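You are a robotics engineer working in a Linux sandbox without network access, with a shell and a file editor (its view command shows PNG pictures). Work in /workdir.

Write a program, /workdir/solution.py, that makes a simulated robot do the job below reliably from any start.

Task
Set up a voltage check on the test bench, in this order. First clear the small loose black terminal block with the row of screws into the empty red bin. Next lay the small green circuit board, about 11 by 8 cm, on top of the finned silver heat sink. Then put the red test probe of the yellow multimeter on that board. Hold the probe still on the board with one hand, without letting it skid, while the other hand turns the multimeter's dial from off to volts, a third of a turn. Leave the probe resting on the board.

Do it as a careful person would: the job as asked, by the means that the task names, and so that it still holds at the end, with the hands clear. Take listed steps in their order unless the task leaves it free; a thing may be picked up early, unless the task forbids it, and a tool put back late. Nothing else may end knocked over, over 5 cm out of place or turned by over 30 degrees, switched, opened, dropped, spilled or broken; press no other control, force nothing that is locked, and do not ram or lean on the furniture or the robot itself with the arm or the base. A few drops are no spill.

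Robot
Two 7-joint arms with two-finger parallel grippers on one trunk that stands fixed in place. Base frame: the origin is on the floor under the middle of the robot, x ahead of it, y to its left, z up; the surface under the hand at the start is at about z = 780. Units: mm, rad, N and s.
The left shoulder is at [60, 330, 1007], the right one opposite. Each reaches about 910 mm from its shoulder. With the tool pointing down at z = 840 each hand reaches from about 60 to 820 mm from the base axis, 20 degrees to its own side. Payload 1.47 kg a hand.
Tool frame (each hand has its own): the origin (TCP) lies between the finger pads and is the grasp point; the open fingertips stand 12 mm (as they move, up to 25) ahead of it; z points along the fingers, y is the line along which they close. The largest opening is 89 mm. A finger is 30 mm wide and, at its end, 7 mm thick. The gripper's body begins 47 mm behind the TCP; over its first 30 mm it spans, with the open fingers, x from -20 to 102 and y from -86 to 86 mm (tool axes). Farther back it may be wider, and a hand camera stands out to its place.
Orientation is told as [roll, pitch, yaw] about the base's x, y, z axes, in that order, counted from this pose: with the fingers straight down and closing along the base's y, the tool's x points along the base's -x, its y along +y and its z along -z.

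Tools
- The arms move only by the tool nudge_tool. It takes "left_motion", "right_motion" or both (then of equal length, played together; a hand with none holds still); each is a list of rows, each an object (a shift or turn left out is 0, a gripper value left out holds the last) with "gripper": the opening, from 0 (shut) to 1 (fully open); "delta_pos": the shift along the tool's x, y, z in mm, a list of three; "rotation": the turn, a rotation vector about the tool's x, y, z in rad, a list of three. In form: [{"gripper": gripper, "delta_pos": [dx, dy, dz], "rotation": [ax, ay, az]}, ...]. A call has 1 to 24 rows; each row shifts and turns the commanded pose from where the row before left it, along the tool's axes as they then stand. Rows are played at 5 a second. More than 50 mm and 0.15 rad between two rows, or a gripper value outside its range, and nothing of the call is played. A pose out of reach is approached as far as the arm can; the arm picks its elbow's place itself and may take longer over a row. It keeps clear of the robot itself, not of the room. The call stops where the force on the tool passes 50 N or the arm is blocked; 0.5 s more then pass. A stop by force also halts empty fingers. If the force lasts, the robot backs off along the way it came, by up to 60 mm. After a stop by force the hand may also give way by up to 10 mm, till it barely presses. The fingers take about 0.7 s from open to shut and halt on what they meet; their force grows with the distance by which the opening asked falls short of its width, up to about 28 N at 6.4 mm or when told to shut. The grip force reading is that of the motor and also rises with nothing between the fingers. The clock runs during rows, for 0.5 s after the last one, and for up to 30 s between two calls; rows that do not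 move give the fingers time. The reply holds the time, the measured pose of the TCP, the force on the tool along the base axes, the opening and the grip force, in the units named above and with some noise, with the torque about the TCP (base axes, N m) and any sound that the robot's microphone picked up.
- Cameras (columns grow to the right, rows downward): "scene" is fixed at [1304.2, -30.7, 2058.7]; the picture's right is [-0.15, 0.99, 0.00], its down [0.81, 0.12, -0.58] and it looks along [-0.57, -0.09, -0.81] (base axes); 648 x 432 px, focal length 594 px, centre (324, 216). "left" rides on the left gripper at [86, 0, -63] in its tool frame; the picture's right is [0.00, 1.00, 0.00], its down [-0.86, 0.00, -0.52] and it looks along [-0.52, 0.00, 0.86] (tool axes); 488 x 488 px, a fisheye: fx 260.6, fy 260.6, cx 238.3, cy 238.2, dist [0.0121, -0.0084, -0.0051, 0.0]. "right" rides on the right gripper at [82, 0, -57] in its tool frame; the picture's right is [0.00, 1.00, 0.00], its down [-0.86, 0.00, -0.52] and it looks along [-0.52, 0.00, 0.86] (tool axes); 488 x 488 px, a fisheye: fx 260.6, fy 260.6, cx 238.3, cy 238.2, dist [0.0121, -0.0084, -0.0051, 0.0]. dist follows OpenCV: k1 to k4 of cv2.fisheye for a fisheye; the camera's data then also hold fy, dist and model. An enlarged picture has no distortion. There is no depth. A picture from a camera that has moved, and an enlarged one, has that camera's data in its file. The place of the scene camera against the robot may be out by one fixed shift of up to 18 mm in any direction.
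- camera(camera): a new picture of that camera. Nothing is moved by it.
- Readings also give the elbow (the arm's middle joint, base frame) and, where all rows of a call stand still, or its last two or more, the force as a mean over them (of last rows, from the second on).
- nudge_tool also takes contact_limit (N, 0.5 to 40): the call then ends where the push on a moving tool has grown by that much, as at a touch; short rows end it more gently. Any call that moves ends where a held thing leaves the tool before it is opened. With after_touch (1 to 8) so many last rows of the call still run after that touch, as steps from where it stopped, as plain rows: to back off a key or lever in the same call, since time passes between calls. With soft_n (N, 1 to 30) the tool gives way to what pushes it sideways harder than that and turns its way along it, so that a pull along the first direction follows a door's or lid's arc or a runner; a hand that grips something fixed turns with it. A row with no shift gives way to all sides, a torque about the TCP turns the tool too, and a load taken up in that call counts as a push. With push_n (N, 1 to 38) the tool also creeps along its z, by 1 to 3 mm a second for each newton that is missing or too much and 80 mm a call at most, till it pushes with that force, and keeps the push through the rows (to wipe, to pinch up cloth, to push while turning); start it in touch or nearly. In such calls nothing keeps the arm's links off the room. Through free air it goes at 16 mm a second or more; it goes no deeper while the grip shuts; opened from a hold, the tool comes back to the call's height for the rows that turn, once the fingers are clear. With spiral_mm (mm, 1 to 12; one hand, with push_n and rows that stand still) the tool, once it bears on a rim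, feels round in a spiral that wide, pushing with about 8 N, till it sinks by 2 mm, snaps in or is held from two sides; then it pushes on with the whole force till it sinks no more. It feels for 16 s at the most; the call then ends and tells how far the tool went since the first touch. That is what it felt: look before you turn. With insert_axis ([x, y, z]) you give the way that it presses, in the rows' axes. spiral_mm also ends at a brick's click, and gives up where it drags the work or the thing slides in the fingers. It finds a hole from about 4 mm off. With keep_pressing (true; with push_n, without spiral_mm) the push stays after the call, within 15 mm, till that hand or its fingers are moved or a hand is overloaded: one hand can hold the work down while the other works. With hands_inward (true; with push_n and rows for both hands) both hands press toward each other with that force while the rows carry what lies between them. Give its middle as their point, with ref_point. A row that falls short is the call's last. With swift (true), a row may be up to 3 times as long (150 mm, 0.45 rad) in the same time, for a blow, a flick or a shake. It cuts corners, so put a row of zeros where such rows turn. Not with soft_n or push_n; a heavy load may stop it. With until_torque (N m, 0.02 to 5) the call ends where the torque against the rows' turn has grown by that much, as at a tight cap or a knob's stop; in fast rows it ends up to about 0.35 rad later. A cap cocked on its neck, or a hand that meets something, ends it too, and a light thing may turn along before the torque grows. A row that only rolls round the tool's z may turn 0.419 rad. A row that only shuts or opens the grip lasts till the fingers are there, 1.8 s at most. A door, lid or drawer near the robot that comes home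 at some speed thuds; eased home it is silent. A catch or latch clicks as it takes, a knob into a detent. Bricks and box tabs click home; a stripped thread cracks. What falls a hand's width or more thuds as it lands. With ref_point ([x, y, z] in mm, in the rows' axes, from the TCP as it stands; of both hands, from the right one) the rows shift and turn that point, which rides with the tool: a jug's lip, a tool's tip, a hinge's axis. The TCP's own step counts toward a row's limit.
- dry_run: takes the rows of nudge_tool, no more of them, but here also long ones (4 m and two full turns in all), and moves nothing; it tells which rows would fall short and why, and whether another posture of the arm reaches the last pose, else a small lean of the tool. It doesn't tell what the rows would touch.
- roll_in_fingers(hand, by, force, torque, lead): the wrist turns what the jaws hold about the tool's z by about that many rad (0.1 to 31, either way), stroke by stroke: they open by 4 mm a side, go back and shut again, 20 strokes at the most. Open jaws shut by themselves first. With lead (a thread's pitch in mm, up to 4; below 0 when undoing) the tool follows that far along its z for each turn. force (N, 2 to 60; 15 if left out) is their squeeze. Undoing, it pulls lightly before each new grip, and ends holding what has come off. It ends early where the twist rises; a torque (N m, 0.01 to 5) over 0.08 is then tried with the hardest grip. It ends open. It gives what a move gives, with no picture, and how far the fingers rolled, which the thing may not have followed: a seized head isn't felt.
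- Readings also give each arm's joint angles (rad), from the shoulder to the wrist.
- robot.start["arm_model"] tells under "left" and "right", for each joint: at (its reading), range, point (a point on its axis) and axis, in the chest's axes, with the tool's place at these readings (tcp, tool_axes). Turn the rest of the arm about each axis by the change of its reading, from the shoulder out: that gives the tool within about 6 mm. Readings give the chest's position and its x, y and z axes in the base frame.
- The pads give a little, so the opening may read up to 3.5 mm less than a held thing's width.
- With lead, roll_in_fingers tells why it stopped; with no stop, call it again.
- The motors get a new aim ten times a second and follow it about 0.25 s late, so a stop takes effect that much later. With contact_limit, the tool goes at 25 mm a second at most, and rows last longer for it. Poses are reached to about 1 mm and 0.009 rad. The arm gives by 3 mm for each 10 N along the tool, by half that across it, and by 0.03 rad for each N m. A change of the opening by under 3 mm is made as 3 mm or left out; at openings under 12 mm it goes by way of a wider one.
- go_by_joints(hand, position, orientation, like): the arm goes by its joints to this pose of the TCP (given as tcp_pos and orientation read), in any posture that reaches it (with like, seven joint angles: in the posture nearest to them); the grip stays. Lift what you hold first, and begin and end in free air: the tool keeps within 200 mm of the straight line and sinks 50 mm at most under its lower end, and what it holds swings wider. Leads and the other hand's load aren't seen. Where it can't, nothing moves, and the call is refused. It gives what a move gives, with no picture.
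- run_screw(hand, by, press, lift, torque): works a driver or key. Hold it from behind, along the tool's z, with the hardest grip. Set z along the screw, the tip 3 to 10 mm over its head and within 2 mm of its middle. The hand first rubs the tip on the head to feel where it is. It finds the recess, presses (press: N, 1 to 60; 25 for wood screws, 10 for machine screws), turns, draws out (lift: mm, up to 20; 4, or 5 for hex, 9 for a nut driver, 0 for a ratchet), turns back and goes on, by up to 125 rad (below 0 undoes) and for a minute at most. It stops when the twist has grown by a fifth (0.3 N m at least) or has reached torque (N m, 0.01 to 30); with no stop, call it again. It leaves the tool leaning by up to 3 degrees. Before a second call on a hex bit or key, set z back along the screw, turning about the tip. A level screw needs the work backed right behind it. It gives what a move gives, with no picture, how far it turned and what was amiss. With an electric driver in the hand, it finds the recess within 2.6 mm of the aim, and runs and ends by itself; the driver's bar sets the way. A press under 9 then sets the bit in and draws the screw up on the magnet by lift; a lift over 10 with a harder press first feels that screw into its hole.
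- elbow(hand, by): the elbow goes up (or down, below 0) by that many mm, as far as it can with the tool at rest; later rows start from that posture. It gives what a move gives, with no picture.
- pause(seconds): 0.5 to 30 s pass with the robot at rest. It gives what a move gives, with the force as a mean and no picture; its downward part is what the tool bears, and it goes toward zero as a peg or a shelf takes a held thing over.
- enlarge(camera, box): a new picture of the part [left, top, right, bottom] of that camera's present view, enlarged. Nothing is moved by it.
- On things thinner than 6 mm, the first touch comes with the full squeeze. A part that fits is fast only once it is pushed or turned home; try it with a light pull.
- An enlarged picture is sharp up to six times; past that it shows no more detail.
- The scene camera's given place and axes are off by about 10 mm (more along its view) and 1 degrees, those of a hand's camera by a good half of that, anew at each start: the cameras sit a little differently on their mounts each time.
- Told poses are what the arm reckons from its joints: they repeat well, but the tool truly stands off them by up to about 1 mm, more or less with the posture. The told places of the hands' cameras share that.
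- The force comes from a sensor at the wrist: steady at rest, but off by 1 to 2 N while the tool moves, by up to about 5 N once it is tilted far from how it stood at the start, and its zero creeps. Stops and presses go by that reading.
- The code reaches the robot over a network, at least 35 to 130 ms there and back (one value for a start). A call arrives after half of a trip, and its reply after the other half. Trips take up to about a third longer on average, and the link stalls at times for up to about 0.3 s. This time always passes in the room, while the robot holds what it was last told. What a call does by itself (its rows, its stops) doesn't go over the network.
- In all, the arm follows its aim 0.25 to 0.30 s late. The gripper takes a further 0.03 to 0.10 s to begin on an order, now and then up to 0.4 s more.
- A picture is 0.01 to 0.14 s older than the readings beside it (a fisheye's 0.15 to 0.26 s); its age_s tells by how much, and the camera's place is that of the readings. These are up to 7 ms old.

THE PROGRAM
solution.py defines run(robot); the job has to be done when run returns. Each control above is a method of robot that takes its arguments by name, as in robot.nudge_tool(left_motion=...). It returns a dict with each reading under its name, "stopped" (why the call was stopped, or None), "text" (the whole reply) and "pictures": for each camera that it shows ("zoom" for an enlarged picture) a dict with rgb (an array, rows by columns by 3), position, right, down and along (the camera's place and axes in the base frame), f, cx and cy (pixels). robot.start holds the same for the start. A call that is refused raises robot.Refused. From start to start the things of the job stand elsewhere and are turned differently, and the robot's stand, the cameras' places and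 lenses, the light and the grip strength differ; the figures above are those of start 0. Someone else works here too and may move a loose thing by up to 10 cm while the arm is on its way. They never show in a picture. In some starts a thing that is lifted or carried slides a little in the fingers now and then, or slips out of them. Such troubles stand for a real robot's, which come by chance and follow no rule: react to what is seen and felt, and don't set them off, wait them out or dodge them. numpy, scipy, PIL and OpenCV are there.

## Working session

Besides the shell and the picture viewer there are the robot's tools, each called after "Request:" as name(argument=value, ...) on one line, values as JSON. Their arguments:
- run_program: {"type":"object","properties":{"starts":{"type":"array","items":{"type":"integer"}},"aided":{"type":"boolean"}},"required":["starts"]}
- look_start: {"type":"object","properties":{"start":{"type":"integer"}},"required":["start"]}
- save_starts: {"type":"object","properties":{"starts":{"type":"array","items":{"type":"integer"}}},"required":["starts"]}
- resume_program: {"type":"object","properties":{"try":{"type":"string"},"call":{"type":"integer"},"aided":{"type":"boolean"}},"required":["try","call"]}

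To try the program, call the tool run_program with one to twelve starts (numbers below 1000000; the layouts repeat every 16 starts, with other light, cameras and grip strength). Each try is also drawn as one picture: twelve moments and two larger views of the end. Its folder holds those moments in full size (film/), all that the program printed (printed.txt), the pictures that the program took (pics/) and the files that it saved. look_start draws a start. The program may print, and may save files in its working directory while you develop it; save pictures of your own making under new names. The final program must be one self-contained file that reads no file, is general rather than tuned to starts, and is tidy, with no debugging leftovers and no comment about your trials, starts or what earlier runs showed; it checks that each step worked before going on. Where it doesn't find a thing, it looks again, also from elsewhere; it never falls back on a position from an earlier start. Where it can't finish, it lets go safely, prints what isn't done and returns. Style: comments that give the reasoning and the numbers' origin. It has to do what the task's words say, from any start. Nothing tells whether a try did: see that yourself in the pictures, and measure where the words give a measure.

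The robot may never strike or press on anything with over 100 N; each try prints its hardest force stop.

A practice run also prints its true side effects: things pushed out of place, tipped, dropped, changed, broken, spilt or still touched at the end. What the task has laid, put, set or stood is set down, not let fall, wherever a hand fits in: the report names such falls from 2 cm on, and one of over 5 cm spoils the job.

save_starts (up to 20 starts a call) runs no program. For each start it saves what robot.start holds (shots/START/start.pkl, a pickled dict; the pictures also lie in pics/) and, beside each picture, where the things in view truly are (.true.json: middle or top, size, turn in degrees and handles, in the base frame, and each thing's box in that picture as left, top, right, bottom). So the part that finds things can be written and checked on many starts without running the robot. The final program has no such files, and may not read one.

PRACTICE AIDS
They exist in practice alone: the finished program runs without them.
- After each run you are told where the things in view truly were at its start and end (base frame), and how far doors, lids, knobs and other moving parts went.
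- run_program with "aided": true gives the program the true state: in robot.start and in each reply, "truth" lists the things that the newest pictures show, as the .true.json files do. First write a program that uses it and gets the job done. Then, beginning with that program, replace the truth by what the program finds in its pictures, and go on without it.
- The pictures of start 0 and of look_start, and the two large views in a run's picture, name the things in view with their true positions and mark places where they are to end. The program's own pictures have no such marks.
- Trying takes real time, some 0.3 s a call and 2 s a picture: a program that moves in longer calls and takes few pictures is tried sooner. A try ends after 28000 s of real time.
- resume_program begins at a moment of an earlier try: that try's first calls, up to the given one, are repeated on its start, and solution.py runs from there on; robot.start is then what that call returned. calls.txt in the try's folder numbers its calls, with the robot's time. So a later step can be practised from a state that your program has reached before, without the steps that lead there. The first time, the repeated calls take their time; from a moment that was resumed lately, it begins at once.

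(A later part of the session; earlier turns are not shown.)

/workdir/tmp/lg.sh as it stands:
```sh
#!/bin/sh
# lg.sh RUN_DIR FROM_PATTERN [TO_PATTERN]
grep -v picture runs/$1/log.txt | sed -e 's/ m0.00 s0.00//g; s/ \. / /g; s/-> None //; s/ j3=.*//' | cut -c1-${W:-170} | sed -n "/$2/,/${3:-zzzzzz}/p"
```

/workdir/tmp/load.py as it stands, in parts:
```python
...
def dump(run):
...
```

Request:
run_program(starts=[126,115,124,121], aided=true)

```text
start 126: the program ran to its end; ended at 1026 s after 503 calls; force stops 0; side effects: none; picture: runs/019_start126/film.png
truly, at the start (base frame, mm): terminal block middle [487.0, -185.0, 792.0], turned 70.0 degrees; red reject bin top [479.0, -384.0, 784.0], turned 150.0 degrees; control board middle [632.0, -175.0, 790.0], turned 0.0 degrees; heat sink middle [392.0, -144.0, 798.0], turned 8.0 degrees; test probe middle [379.0, 17.0, 787.0], turned -121.0 degrees; multimeter dial middle [463.0, 320.0, 833.0], turned to 0.0 degrees (shut 0.0, open 240.0); parts bin middle [479.0, -384.0, 817.0], turned 150.0 degrees; load bank handwheel middle [540.0, 183.0, 828.0], turned to 0.0 degrees (shut 0.0, open 180.0); scope probe middle [618.0, -56.0, 787.0], turned -82.0 degrees; test probe middle [514.0, 24.0, 787.0], turned -85.0 degrees; multimeter middle [478.0, 324.0, 800.0], turned -78.0 degrees
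truly, at the end (base frame, mm): terminal block middle [479.0, -383.0, 799.0], turned 60.0 degrees; red reject bin top [479.0, -384.0, 784.0], turned 150.0 degrees; control board middle [476.0, -139.0, 790.0], turned -86.0 degrees; heat sink middle [389.0, -142.0, 798.0], turned 10.0 degrees; test probe middle [379.0, 17.0, 787.0], turned -121.0 degrees; multimeter dial middle [463.0, 320.0, 833.0], turned to 0.0 degrees (shut 0.0, open 240.0); multimeter middle [478.0, 324.0, 800.0], turned -78.0 degrees; bench breaker lever middle [650.0, 346.0, 877.0], turned to 60.0 degrees (shut 0.0, open 60.0); parts bin middle [479.0, -384.0, 817.0], turned 150.0 degrees; load bank handwheel middle [540.0, 183.0, 828.0], turned to 0.0 degrees (shut 0.0, open 180.0); probe lead middle [367.0, 219.0, 693.0]; test probe middle [514.0, 24.0, 787.0], turned -85.0 degrees; bit case middle [680.0, 605.0, 794.0], turned -85.0 degrees
truly, parts that move: multimeter dial turns from 0 (shut) to 240 (open) degrees: 0 at the start, 0 to 0 on the way, 0 at the end; load bank handwheel turns from 0 (shut) to 180 (open) degrees: 0 at the start, 0 to 0 on the way, 0 at the end; bench breaker lever turns from 0 (shut) to 60 (open) degrees: 60 at the start, 60 to 60 on the way, 60 at the end
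Setback: dropped the terminal block on purpose
Setback: the terminal block was moved
Setback: dropped the circuit board on purpose
Setback: the hand met something on its way down to the circuit board
Setback: dropped the circuit board on purpose
Setback: the hand met something on its way down to the circuit board
Setback: the hand met something on its way down to the circuit board
Setback: the hand met something on its way down to the circuit board
Setback: the hand met something on its way down to the circuit board
Setback: the hand met something on its way down to the circuit board
Setback: the hand met something on its way down to the circuit board
Setback: the hand met something on its way down to the circuit board
Setback: the hand met something on its way down to the circuit board
Setback: the hand met something on its way down to the circuit board
Setback: the hand met something on its way down to the circuit board
Setback: the hand met something on its way down to the circuit board
Setback: the hand met something on its way down to the circuit board
Setback: the hand met something on its way down to the circuit board
Setback: the hand met something on its way down to the circuit board
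Setback: the hand met something on its way down to the circuit board
Setback: the hand met something on its way down to the circuit board
Setback: the hand met something on its way down to the circuit board
Stopped: 20 tries didn't lay the board on the heat sink
Not done: lay the board on the heat sink; leave the red probe on the board; turn the dial to volts while the probe is held
t=1026 calls=503 pics=161 cpu=263

start 115: the program ran to its end; ended at 1195 s after 640 calls; force stops 0; side effects: none; picture: runs/019_start115/film.png
truly, at the start (base frame, mm): terminal block middle [779.0, -365.0, 792.0], turned -11.0 degrees; red reject bin top [545.0, -496.0, 784.0], turned 70.0 degrees; control board middle [640.0, -217.0, 790.0], turned -2.0 degrees; heat sink middle [459.0, -196.0, 798.0], turned -105.0 degrees; test probe middle [686.0, 130.0, 787.0], turned 20.0 degrees; multimeter dial middle [463.0, 270.0, 833.0], turned to 0.0 degrees (shut 0.0, open 240.0); load bank handwheel middle [540.0, 133.0, 828.0], turned to 0.0 degrees (shut 0.0, open 180.0); parts bin middle [545.0, -496.0, 817.0], turned 70.0 degrees; multimeter middle [478.0, 274.0, 800.0], turned -78.0 degrees; test probe middle [514.0, -26.0, 787.0], turned -85.0 degrees
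truly, at the end (base frame, mm): terminal block middle [546.0, -490.0, 799.0], turned -80.0 degrees; red reject bin top [545.0, -496.0, 784.0], turned 70.0 degrees; control board middle [431.0, -38.0, 792.0], turned -60.0 degrees; heat sink middle [439.0, -212.0, 798.0], turned -121.0 degrees; test probe middle [528.0, -130.0, 786.0], turned -30.0 degrees; multimeter dial middle [463.0, 270.0, 833.0], turned to 0.0 degrees (shut 0.0, open 240.0); parts bin middle [545.0, -496.0, 817.0], turned 70.0 degrees; bench breaker lever middle [650.0, 296.0, 877.0], turned to 60.0 degrees (shut 0.0, open 60.0); multimeter middle [478.0, 274.0, 800.0], turned -78.0 degrees; load bank handwheel middle [540.0, 133.0, 828.0], turned to 0.0 degrees (shut 0.0, open 180.0); probe lead middle [366.0, 169.0, 692.0]
truly, parts that move: multimeter dial turns from 0 (shut) to 240 (open) degrees: 0 at the start, 0 to 0 on the way, 0 at the end; load bank handwheel turns from 0 (shut) to 180 (open) degrees: 0 at the start, 0 to 0 on the way, 0 at the end; bench breaker lever turns from 0 (shut) to 60 (open) degrees: 60 at the start, 60 to 60 on the way, 60 at the end; meter box range dial turns from 0 (shut) to 240 (open) degrees: 0 at the start, 0 to 0 on the way, 0 at the end; meter box power switch turns from 0 (shut) to 60 (open) degrees: 60 at the start, 60 to 60 on the way, 60 at the end
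Setback: dropped the terminal block on purpose
Setback: dropped the circuit board on purpose
Setback: something slipped from the right hand
Setback: dropped the red probe on purpose
Setback: dropped the red probe on purpose
Setback: dropped the red probe on purpose
Setback: something slipped from the right hand
Setback: something slipped from the right hand
Stopped: 20 tries didn't lay the board on the heat sink
Not done: lay the board on the heat sink; leave the red probe on the board; turn the dial to volts while the probe is held
t=1195 calls=640 pics=145 cpu=237

start 124: the program ran to its end; ended at 706 s after 370 calls; force stops 0; side effects: none; picture: runs/019_start124/film.png
truly, at the start (base frame, mm): terminal block middle [692.0, -430.0, 792.0], turned -53.0 degrees; red reject bin top [502.0, -580.0, 784.0], turned 30.0 degrees; control board middle [620.0, -260.0, 790.0], turned 0.0 degrees; heat sink middle [445.0, -230.0, 798.0], turned -57.0 degrees; test probe middle [506.0, 32.0, 788.0], turned 12.0 degrees; multimeter dial middle [463.0, 220.0, 833.0], turned to 0.0 degrees (shut 0.0, open 240.0); load bank handwheel middle [540.0, 83.0, 828.0], turned to 0.0 degrees (shut 0.0, open 180.0); parts bin middle [502.0, -580.0, 817.0], turned 30.0 degrees; test probe middle [515.0, -76.0, 787.0], turned -85.0 degrees; multimeter middle [478.0, 224.0, 800.0], turned -78.0 degrees
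truly, at the end (base frame, mm): terminal block middle [506.0, -578.0, 799.0], turned -59.0 degrees; red reject bin top [502.0, -580.0, 784.0], turned 30.0 degrees; control board middle [444.0, -231.0, 826.0], turned 34.0 degrees; heat sink middle [445.0, -230.0, 798.0], turned -57.0 degrees; test probe middle [444.0, -235.0, 843.0], turned -66.0 degrees; multimeter dial middle [463.0, 221.0, 833.0], turned to 119.6 degrees (shut 0.0, open 240.0); parts bin middle [502.0, -580.0, 817.0], turned 30.0 degrees; multimeter middle [478.0, 224.0, 800.0], turned -78.0 degrees; load bank handwheel middle [540.0, 83.0, 828.0], turned to 0.0 degrees (shut 0.0, open 180.0); bit case middle [680.0, 505.0, 794.0], turned -85.0 degrees; probe lead middle [368.0, 109.0, 695.0]
truly, parts that move: multimeter dial turns from 0 (shut) to 240 (open) degrees: 0 at the start, 0 to 119.7 on the way, 119.6 at the end; load bank handwheel turns from 0 (shut) to 180 (open) degrees: 0 at the start, 0 to 0 on the way, 0 at the end; bench breaker lever turns from 0 (shut) to 60 (open) degrees: 60 at the start, 60 to 60 on the way, 60 at the end; meter box range dial turns from 0 (shut) to 240 (open) degrees: 0 at the start, 0 to 0 on the way, 0 at the end; meter box power switch turns from 0 (shut) to 60 (open) degrees: 60 at the start, 60 to 60 on the way, 60 at the end; circuit breaker lever turns from 0 (shut) to 50 (open) degrees: -0 at the start, -0 to -0 on the way, -0 at the end
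Setback: dropped the terminal block on purpose
Setback: dropped the circuit board on purpose
Setback: dropped the circuit board on purpose
Setback: the circuit board was moved
Setback: dropped the red probe on purpose
Setback: dropped the red probe on purpose
Setback: dropped the red probe on purpose
Done.
t=706 calls=370 pics=110 cpu=119

start 121: the program ran to its end; ended at 831 s after 446 calls; force stops 0; side effects: none; picture: runs/019_start121/film.png
truly, at the start (base frame, mm): terminal block middle [637.0, -252.0, 792.0], turned -39.0 degrees; red reject bin top [581.0, -441.0, 784.0], turned 5.0 degrees; control board middle [670.0, -160.0, 790.0], turned 0.0 degrees; heat sink middle [441.0, -65.0, 798.0], turned -168.0 degrees; test probe middle [457.0, 23.0, 787.0], turned -3.0 degrees; multimeter dial middle [513.0, 320.0, 833.0], turned to 0.0 degrees (shut 0.0, open 240.0); load bank handwheel middle [590.0, 183.0, 828.0], turned to 0.0 degrees (shut 0.0, open 180.0); test probe middle [564.0, 24.0, 787.0], turned -85.0 degrees; multimeter middle [528.0, 324.0, 800.0], turned -78.0 degrees; probe lead middle [417.0, 219.0, 693.0]
truly, at the end (base frame, mm): terminal block middle [586.0, -443.0, 796.0], turned 5.0 degrees; red reject bin top [581.0, -441.0, 784.0], turned 5.0 degrees; control board middle [441.0, -66.0, 826.0], turned -78.0 degrees; heat sink middle [441.0, -65.0, 798.0], turned -168.0 degrees; test probe middle [441.0, -68.0, 842.0], turned -70.0 degrees; multimeter dial middle [513.0, 318.0, 833.0], turned to 118.3 degrees (shut 0.0, open 240.0); multimeter middle [528.0, 321.0, 800.0], turned -79.0 degrees; parts bin middle [581.0, -441.0, 817.0], turned 5.0 degrees; bench breaker lever middle [700.0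, 346.0, 877.0], turned to 60.0 degrees (shut 0.0, open 60.0); load bank handwheel middle [590.0, 183.0, 828.0], turned to 0.0 degrees (shut 0.0, open 180.0); test probe middle [431.0, 67.0, 786.0], turned -14.0 degrees
truly, parts that move: multimeter dial turns from 0 (shut) to 240 (open) degrees: 0 at the start, 0 to 118.3 on the way, 118.3 at the end; load bank handwheel turns from 0 (shut) to 180 (open) degrees: 0 at the start, 0 to 0 on the way, 0 at the end; bench breaker lever turns from 0 (shut) to 60 (open) degrees: 60 at the start, 60 to 60 on the way, 60 at the end; meter box power switch turns from 0 (shut) to 60 (open) degrees: 60 at the start, 60 to 60 on the way, 60 at the end; meter box range dial turns from 0 (shut) to 240 (open) degrees: 0 at the start, 0 to 0 on the way, 0 at the end
Setback: something slipped from the right hand
Setback: dropped the circuit board on purpose
Setback: dropped the circuit board on purpose
Setback: dropped the red probe on purpose
Setback: something slipped from the right hand
Setback: dropped the red probe on purpose
Setback: something slipped from the right hand
Setback: the hand met something on its way down to the red probe
Setback: the hand met something on its way down to the red probe
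Setback: the hand met something on its way down to the red probe
Setback: the hand met something on its way down to the red probe
Setback: the hand met something on its way down to the red probe
Done.
t=831 calls=446 pics=130 cpu=147
```

```bash
cd /workdir && f(){ tmp/lg.sh $1 "$2" | grep "DROP\|fallen\|!!\|feel\|STOP\|plan_move\|set_fingers .0" | sed 's/ F\[.*//; s/ s[01].[0-9]*)/)/; s/ cpu.*//' | cut -c8-135; }; echo == 126; f 019_start126 'DROP at board' | sed -n '1,34p'; echo == 115; f 019_start115 'DROP at probe' | grep -v "set_fingers" | sed -n '14,52p'
```

```text
== 126
#116 DROP at board(453,-173,836,-78 p-0 r-0)
#121 plan_move [board [right left]] -> [P(2.8 right G(t180 l17 s-48 k0 o89) board(392,-145,816,-82)) True] 
#132 fallen board(473,-152,778,-81 p2 r-4 m0.86) TRUE [475, -152, 790] -80
#133 plan_move [board [right left]] -> [P(13.0 right G(t0 l-20 s48 k0 o89) board(392,-145,816,-82)) True] 
#145 fallen board(474,-152,779,-80 p1 r-1 m0.93) TRUE [475, -152, 790] -80
#146 plan_move [board [right]] -> [P(13.0 right G(t0 l-20 s48 k0 o89) board(392,-145,816,-82)) True] 
#151 feel [(483,-200,805.2,-80,-20) 4] -> True right at (483,-200,816.8,-80,-20) o88.9
#153 plan_move [board [right left]] -> [P(9.7 right G(t0 l10 s48 k0 o87) board(392,-145,816,-82)) True] 
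#164 fallen board(475,-152,779,-81 p1 r1 m0.91) TRUE [475, -152, 790] -80
#165 plan_move [board [right]] -> [P(15.0 right G(t0 l-20 s48 k0 o89) board(392,-145,816,-82)) True] 
#170 feel [(483,-200,805.2,-80,-20) 4] -> True right at (484,-200,809.5,-79,-20) o88.9
#172 set_fingers [0] right at (484,-210,814.9,-80,-20) o74.9
#174 DROP at board(453,-143,837,-56 p0 r0)
#179 plan_move [board [right left]] -> [P(4.4 right G(t0 l0 s48 k0 o89) board(392,-145,816,-82)) True] 
#190 fallen board(476,-139,778,-86 p0 r-0 m0.92) TRUE [476, -139, 790] -86
#191 plan_move [board [right left]] -> [P(16.6 right G(t0 l-10 s-48 k0 o87) board(392,-145,816,-82)) True] 
#202 fallen board(475,-138,780,-86 p2 r-2 m0.84) TRUE [476, -139, 790] -86
#203 plan_move [board [right]] -> [P(16.6 right G(t0 l-10 s-48 k0 o87) board(392,-145,816,-82)) True] 
#207 feel [(471,-87,803.4,-85,-10) 4] -> True right at (471,-87,820.7,-85,-10) o88.9
#209 plan_move [board [right left]] -> [P(17.0 right G(t0 l0 s0 k0 o89) board(392,-145,816,-82)) True] 
#220 fallen board(475,-138,779,-86 p2 r-2 m0.90) TRUE [476, -139, 790] -86
#221 plan_move [board [right]] -> [P(17.0 right G(t0 l0 s0 k0 o89) board(392,-145,816,-82)) True] 
#225 feel [(476,-138,801.1,-85,-0) 4] -> True right at (476,-138,828.2,-86,0) o88.9
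#227 plan_move [board [right left]] -> [P(18.0 right G(t0 l0 s34 k0 o89) board(392,-145,816,-82)) True] 
#238 fallen board(475,-139,778,-86 p0 r-1 m0.92) TRUE [476, -139, 790] -86
#239 plan_move [board [right]] -> [P(18.0 right G(t0 l0 s24 k0 o89) board(392,-145,816,-82)) True] 
#243 feel [(478,-162,801.1,-86,-0) 4] -> True right at (478,-162,828.4,-85,-0) o88.9
#245 plan_move [board [right left]] -> [P(18.0 right G(t180 l24 s34 k0 o89) board(392,-145,816,-82)) True] 
#257 fallen board(475,-139,779,-86 p0 r-2 m0.88) TRUE [476, -139, 790] -86
#258 plan_move [board [right]] -> [P(17.9 right G(t180 l24 s34 k0 o89) board(392,-145,816,-82)) True] 
#262 feel [(474,-106,805.7,94,24) 4] -> True right at (474,-106,820.7,94,24) o88.9
#264 plan_move [board [right left]] -> [P(19.0 right G(t0 l-10 s-48 k0 o89) board(392,-145,816,-82)) True] 
#276 fallen board(475,-138,780,-86 p2 r-2 m0.84) TRUE [476, -139, 790] -86
#277 plan_move [board [right]] -> [P(19.2 right G(t0 l0 s-12 k0 o89) board(392,-145,816,-82)) True] 
== 115
#238 feel [(573,-152,807.8,152,-0) 4] -> False right at (573,-152,807.3,152,0) o35.6
#241 DROP at probe(546,-167,856,-81 p-0 r0)
#246 plan_move [probe [right left]] -> [P(1.6 right G(t0 l0 s-43 k0 o36) probe(458,-191,836,-65)) True] 
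#258 fallen probe(528,-174,781,-59 p-2 r0 m0.84) TRUE [515, -23, 787] -84
#259 plan_move [probe [right left]] -> [P(4.5 right G(t180 l0 s-43 k30 o55) probe(458,-191,836,-65)) True] 
#270 fallen probe(527,-174,781,-60 p2 r0 m0.83) TRUE [515, -23, 787] -84
#271 plan_move [probe [right]] -> [P(4.5 right G(t180 l0 s-43 k30 o55) probe(458,-191,836,-65)) True] 
#275 feel [(549,-213,807.8,150,-0) 4] -> False right at (550,-213,808.5,150,-0) o54.9
#278 feel [(580,-187,816.6,150,0) 5] -> False right at (581,-186,816.6,150,0) o13.3
#285 feel [(456,-245,855.8,112,-0) 2] -> True right at (456,-245,865.2,112,-0) o13.3
#291 plan_move [board [right left]] -> [P(0.9 right G(t180 l0 s0 k0 o89) board(671,-280,780,-60)) False] 
#295 plan_move [board [right]] -> [P(0.9 right G(t180 l0 s0 k0 o89) board(671,-280,780,-60)) False] 
#299 feel [(443,-213,837.1,150,-0) 4] -> False right at (442,-213,837.8,150,0) o88.9
#302 feel [(383,-110,845.9,150,0) 5] -> False right at (383,-110,845.7,150,0) o74.9
#303 STOP stopped in row 20 (right hand): the held thing left the tool; the commanded pose is now the measured one
#308 plan_move [board [right left]] -> [P(0.5 right G(t180 l0 s0 k0 o89) board(671,-280,780,-60)) False] 
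#319 fallen board(663,-271,779,-60 p4 r-5 m0.90) TRUE [665, -269, 790] -59
#321 plan_move [board [right]] -> [P(0.5 right G(t0 l0 s0 k0 o89) board(431,-40,780,-60)) False] 
#326 feel [(665,-269,801.1,-59,-0) 4] -> False right at (665,-269,801.8,-59,0) o88.9
#330 feel [(431,-40,793.1,-60,-0) 2] -> True right at (432,-39,804.5,-60,0) o75.1
#336 plan_move [board [right left]] -> [P(0.5 right G(t0 l0 s0 k0 o89) board(431,-40,780,-60)) False] 
#340 plan_move [board [right]] -> [P(0.6 right G(t0 l0 s0 k0 o89) board(431,-40,780,-60)) False] 
#344 feel [(433,-40,801.1,-60,-0) 4] -> False right at (433,-40,800.0,-60,0) o88.9
#348 feel [(431,-40,793.1,-60,-0) 2] -> True right at (431,-39,800.0,-60,0) o75.1
#354 plan_move [board [right left]] -> [P(0.5 right G(t0 l0 s0 k0 o89) board(431,-40,780,-60)) False] 
#358 plan_move [board [right]] -> [P(0.5 right G(t180 l0 s0 k0 o89) board(631,-320,780,-60)) False] 
#363 feel [(430,-41,801.1,119,-0) 4] -> False right at (431,-41,800.1,119,-0) o88.9
#367 feel [(631,-320,793.1,120,-0) 2] -> True right at (631,-320,808.2,120,-0) o75.1
#373 plan_move [board [right left]] -> [P(0.5 right G(t0 l0 s0 k0 o89) board(431,-40,780,-60)) False] 
#378 plan_move [board [right]] -> [P(0.5 right G(t0 l0 s0 k0 o89) board(431,-40,780,-60)) False] 
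#382 feel [(630,-317,801.1,-60,-0) 4] -> False right at (630,-317,800.3,-60,-0) o88.9
#386 feel [(431,-40,793.1,-60,-0) 2] -> True right at (432,-40,810.5,-60,0) o74.9
#392 plan_move [board [right left]] -> [P(0.5 right G(t180 l0 s0 k0 o89) board(671,-280,780,-60)) False] 
#397 plan_move [board [right]] -> [P(0.5 right G(t0 l0 s0 k0 o89) board(631,-280,780,-60)) False] 
#402 feel [(432,-41,801.1,-60,-0) 4] -> False right at (432,-41,802.1,-59,-0) o88.9
#406 feel [(631,-280,793.1,-60,-0) 2] -> True right at (631,-280,812.6,-60,0) o74.9
#412 plan_move [board [right left]] -> [P(0.5 right G(t0 l0 s0 k0 o89) board(431,-40,780,-60)) False] 
#416 plan_move [board [right]] -> [P(0.5 right G(t0 l0 s0 k0 o89) board(431,-40,780,-60)) False] 
#420 feel [(631,-279,801.1,-60,-0) 4] -> False right at (631,-279,800.9,-60,0) o88.9
```

View /workdir/runs/019_start121/film.png

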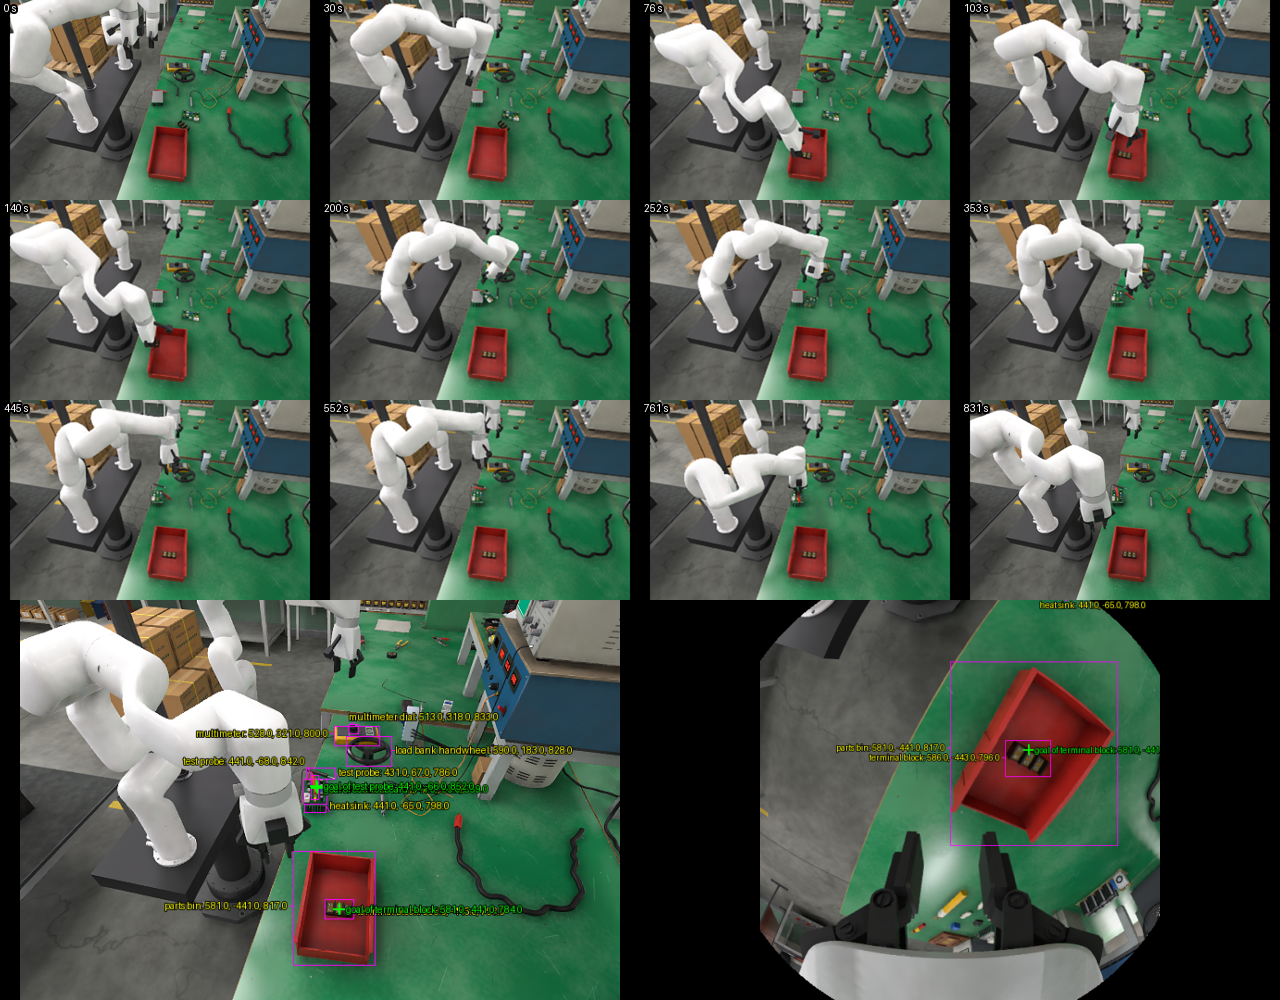

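```bash
cd /workdir; f(){ tmp/lg.sh $1 "$2" | grep "DROP\|fallen\|!!\|feel\|STOP\|plan_move\|set_fingers .0" | sed 's/ F\[.*//; s/ s[01].[0-9]*)/)/; s/ cpu.*//' | cut -c8-135; }; f 019_start121 'plan_move .probe' | grep -v "right left" | head -48; cd tmp; cat > v12.py <<'EOF'
from load import *
L=dump(sys.argv[1]); W=dump.views
ims=[]
for n in map(int,sys.argv[2:]):
    v=min(W,key=lambda w:abs(w.n-n)); im=v.rgb[...,::-1].copy(); cv2.putText(im,str(v.n),(5,25),0,0.8,(0,255,255),2); ims.append(im)
while len(ims)%3: ims.append(ims[0]*0)
cv2.imwrite('m.png',np.vstack([np.hstack(ims[i:i+3]) for i in range(0,len(ims),3)]))
EOF
```

```text
#170 plan_move [probe [right]] -> [P(3.1 right G(t180 l0 s-48 k15 o44) probe(438,-59,836,-71)) True] 
#174 feel [(493,19,807.8,-168,-0) 4] -> False right at (494,19,806.6,-168,0) o44.0
#175 set_fingers [0] right at (494,19,806.8,-168,0) o13.3
#177 DROP at probe(499,-69,856,-29 p-0 r-0)
#193 fallen probe(512,-16,780,-36 p1 r0 m0.84) TRUE [432, 77, 786] -13
#206 fallen probe(513,-16,783,-36 p0 r0 m0.83) TRUE [432, 77, 786] -13
#207 plan_move [probe [right]] -> [P(1.4 right G(t0 l10 s12 k0 o36) probe(438,-59,836,-71)) True] 
#212 feel [(522,-23,810.1,-36,10) 4] -> False right at (521,-23,809.8,-36,10) o36.0
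#213 set_fingers [0] right at (521,-23,809.7,-36,10) o13.6
#215 STOP stopped in row 6 (right hand): the held thing left the tool; the commanded pose is now the measured one
#230 fallen probe(496,-21,781,-41 p2 r0 m0.83) TRUE [432, 77, 786] -13
#231 plan_move [probe [right]] -> [P(2.4 right G(t0 l10 s34 k0 o36) probe(438,-59,836,-71)) True] 
#236 feel [(523,-42,810.1,-40,10) 4] -> False right at (523,-42,809.7,-40,10) o36.0
#237 set_fingers [0] right at (522,-42,809.8,-40,10) o13.6
#239 feel [(532,-25,818.3,-40,10) 5] -> False right at (533,-25,818.1,-40,10) o13.3
#240 DROP at probe(496,-133,856,-23 p-0 r0)
#257 fallen probe(471,-153,814,-67 p30 r0 m0.81) TRUE [432, 77, 786] -13
#269 fallen probe(470,-153,816,-68 p30 r0 m0.83) TRUE [432, 77, 786] -13
#270 plan_move [probe [right]] -> [P(0.4 right G(t180 l0 s0 k0 o36) probe(438,-59,836,-71)) True] 
#274 feel [(476,-168,839.6,111,-30) 4] -> False right at (476,-168,839.4,112,-30) o36.3
#275 set_fingers [0] right at (476,-168,839.3,112,-30) o13.9
#277 STOP stopped in row 13 (right hand): the held thing left the tool; the commanded pose is now the measured one
#277 aim [right board probe(438,-59,836,-71)] !! something slipped from the right hand
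#292 fallen probe(436,46,782,-3 p1 r0 m0.81) TRUE [432, 77, 786] -13
#304 fallen probe(437,47,782,-4 p2 r0 m0.78) TRUE [432, 77, 786] -13
#305 plan_move [probe [right]] -> [P(1.5 right G(t180 l10 s0 k0 o36) probe(438,-59,836,-71)) True] 
#309 feel [(439,46,810.1,176,10) 4] -> True right at (439,46,819.3,175,10) o36.0
#322 fallen probe(437,47,782,-4 p-3 r0 m0.81) TRUE [432, 77, 786] -13
#323 plan_move [probe [right]] -> [P(2.5 right G(t180 l17 s0 k-15 o44) probe(438,-59,836,-71)) True] 
#327 feel [(438,46,811.2,161,17) 4] -> True right at (438,47,819.7,161,17) o44.0
#340 fallen probe(437,47,781,-4 p3 r0 m0.76) TRUE [432, 78, 786] -13
#341 plan_move [probe [right]] -> [P(1.9 right G(t0 l0 s-24 k0 o36) probe(438,-59,836,-71)) True] 
#346 feel [(418,49,807.8,-4,-0) 4] -> True right at (419,48,817.3,-5,0) o36.0
#360 fallen probe(437,47,781,-4 p3 r0 m0.77) TRUE [432, 78, 786] -14
#361 plan_move [probe [right]] -> [P(2.8 right G(t180 l-10 s-34 k0 o36) probe(438,-59,836,-71)) True] 
#365 feel [(472,44,810.1,176,-10) 4] -> True right at (473,43,814.8,176,-10) o36.0
#378 fallen probe(437,47,782,-4 p4 r0 m0.77) TRUE [432, 78, 786] -14
#379 plan_move [probe [right]] -> [P(2.9 right G(t180 l0 s12 k15 o44) probe(438,-59,836,-71)) True] 
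#383 feel [(426,47,807.8,-169,-0) 4] -> True right at (426,48,816.5,-170,0) o44.0
#396 fallen probe(437,47,782,-4 p4 r0 m0.76) TRUE [432, 79, 786] -14
#397 plan_move [probe [right]] -> [P(3.0 right G(t0 l0 s-34 k0 o36) probe(438,-59,836,-71)) True] 
#402 feel [(408,49,807.8,-4,-0) 4] -> True right at (408,50,809.4,-4,-0) o36.0
#404 set_fingers [0] right at (408,49,810.2,-4,0) o13.6
#409 feel [(427,-28,857.8,-71,-0) 2] -> True right at (427,-26,866.1,-71,0) o13.6
#419 feel [(439,-59,863.8,-71,-0) 4] -> False right at (439,-59,863.9,-70,-0) o35.6
#420 set_fingers [0] right at (439,-59,864.1,-70,-0) o13.6
#431 feel [(513,320,849.9,-168,-0) 4] -> False left at (513,319,849.5,-167,0) o60.8
#432 set_fingers [0] left at (513,320,850.2,-167,-0) o39.1
```

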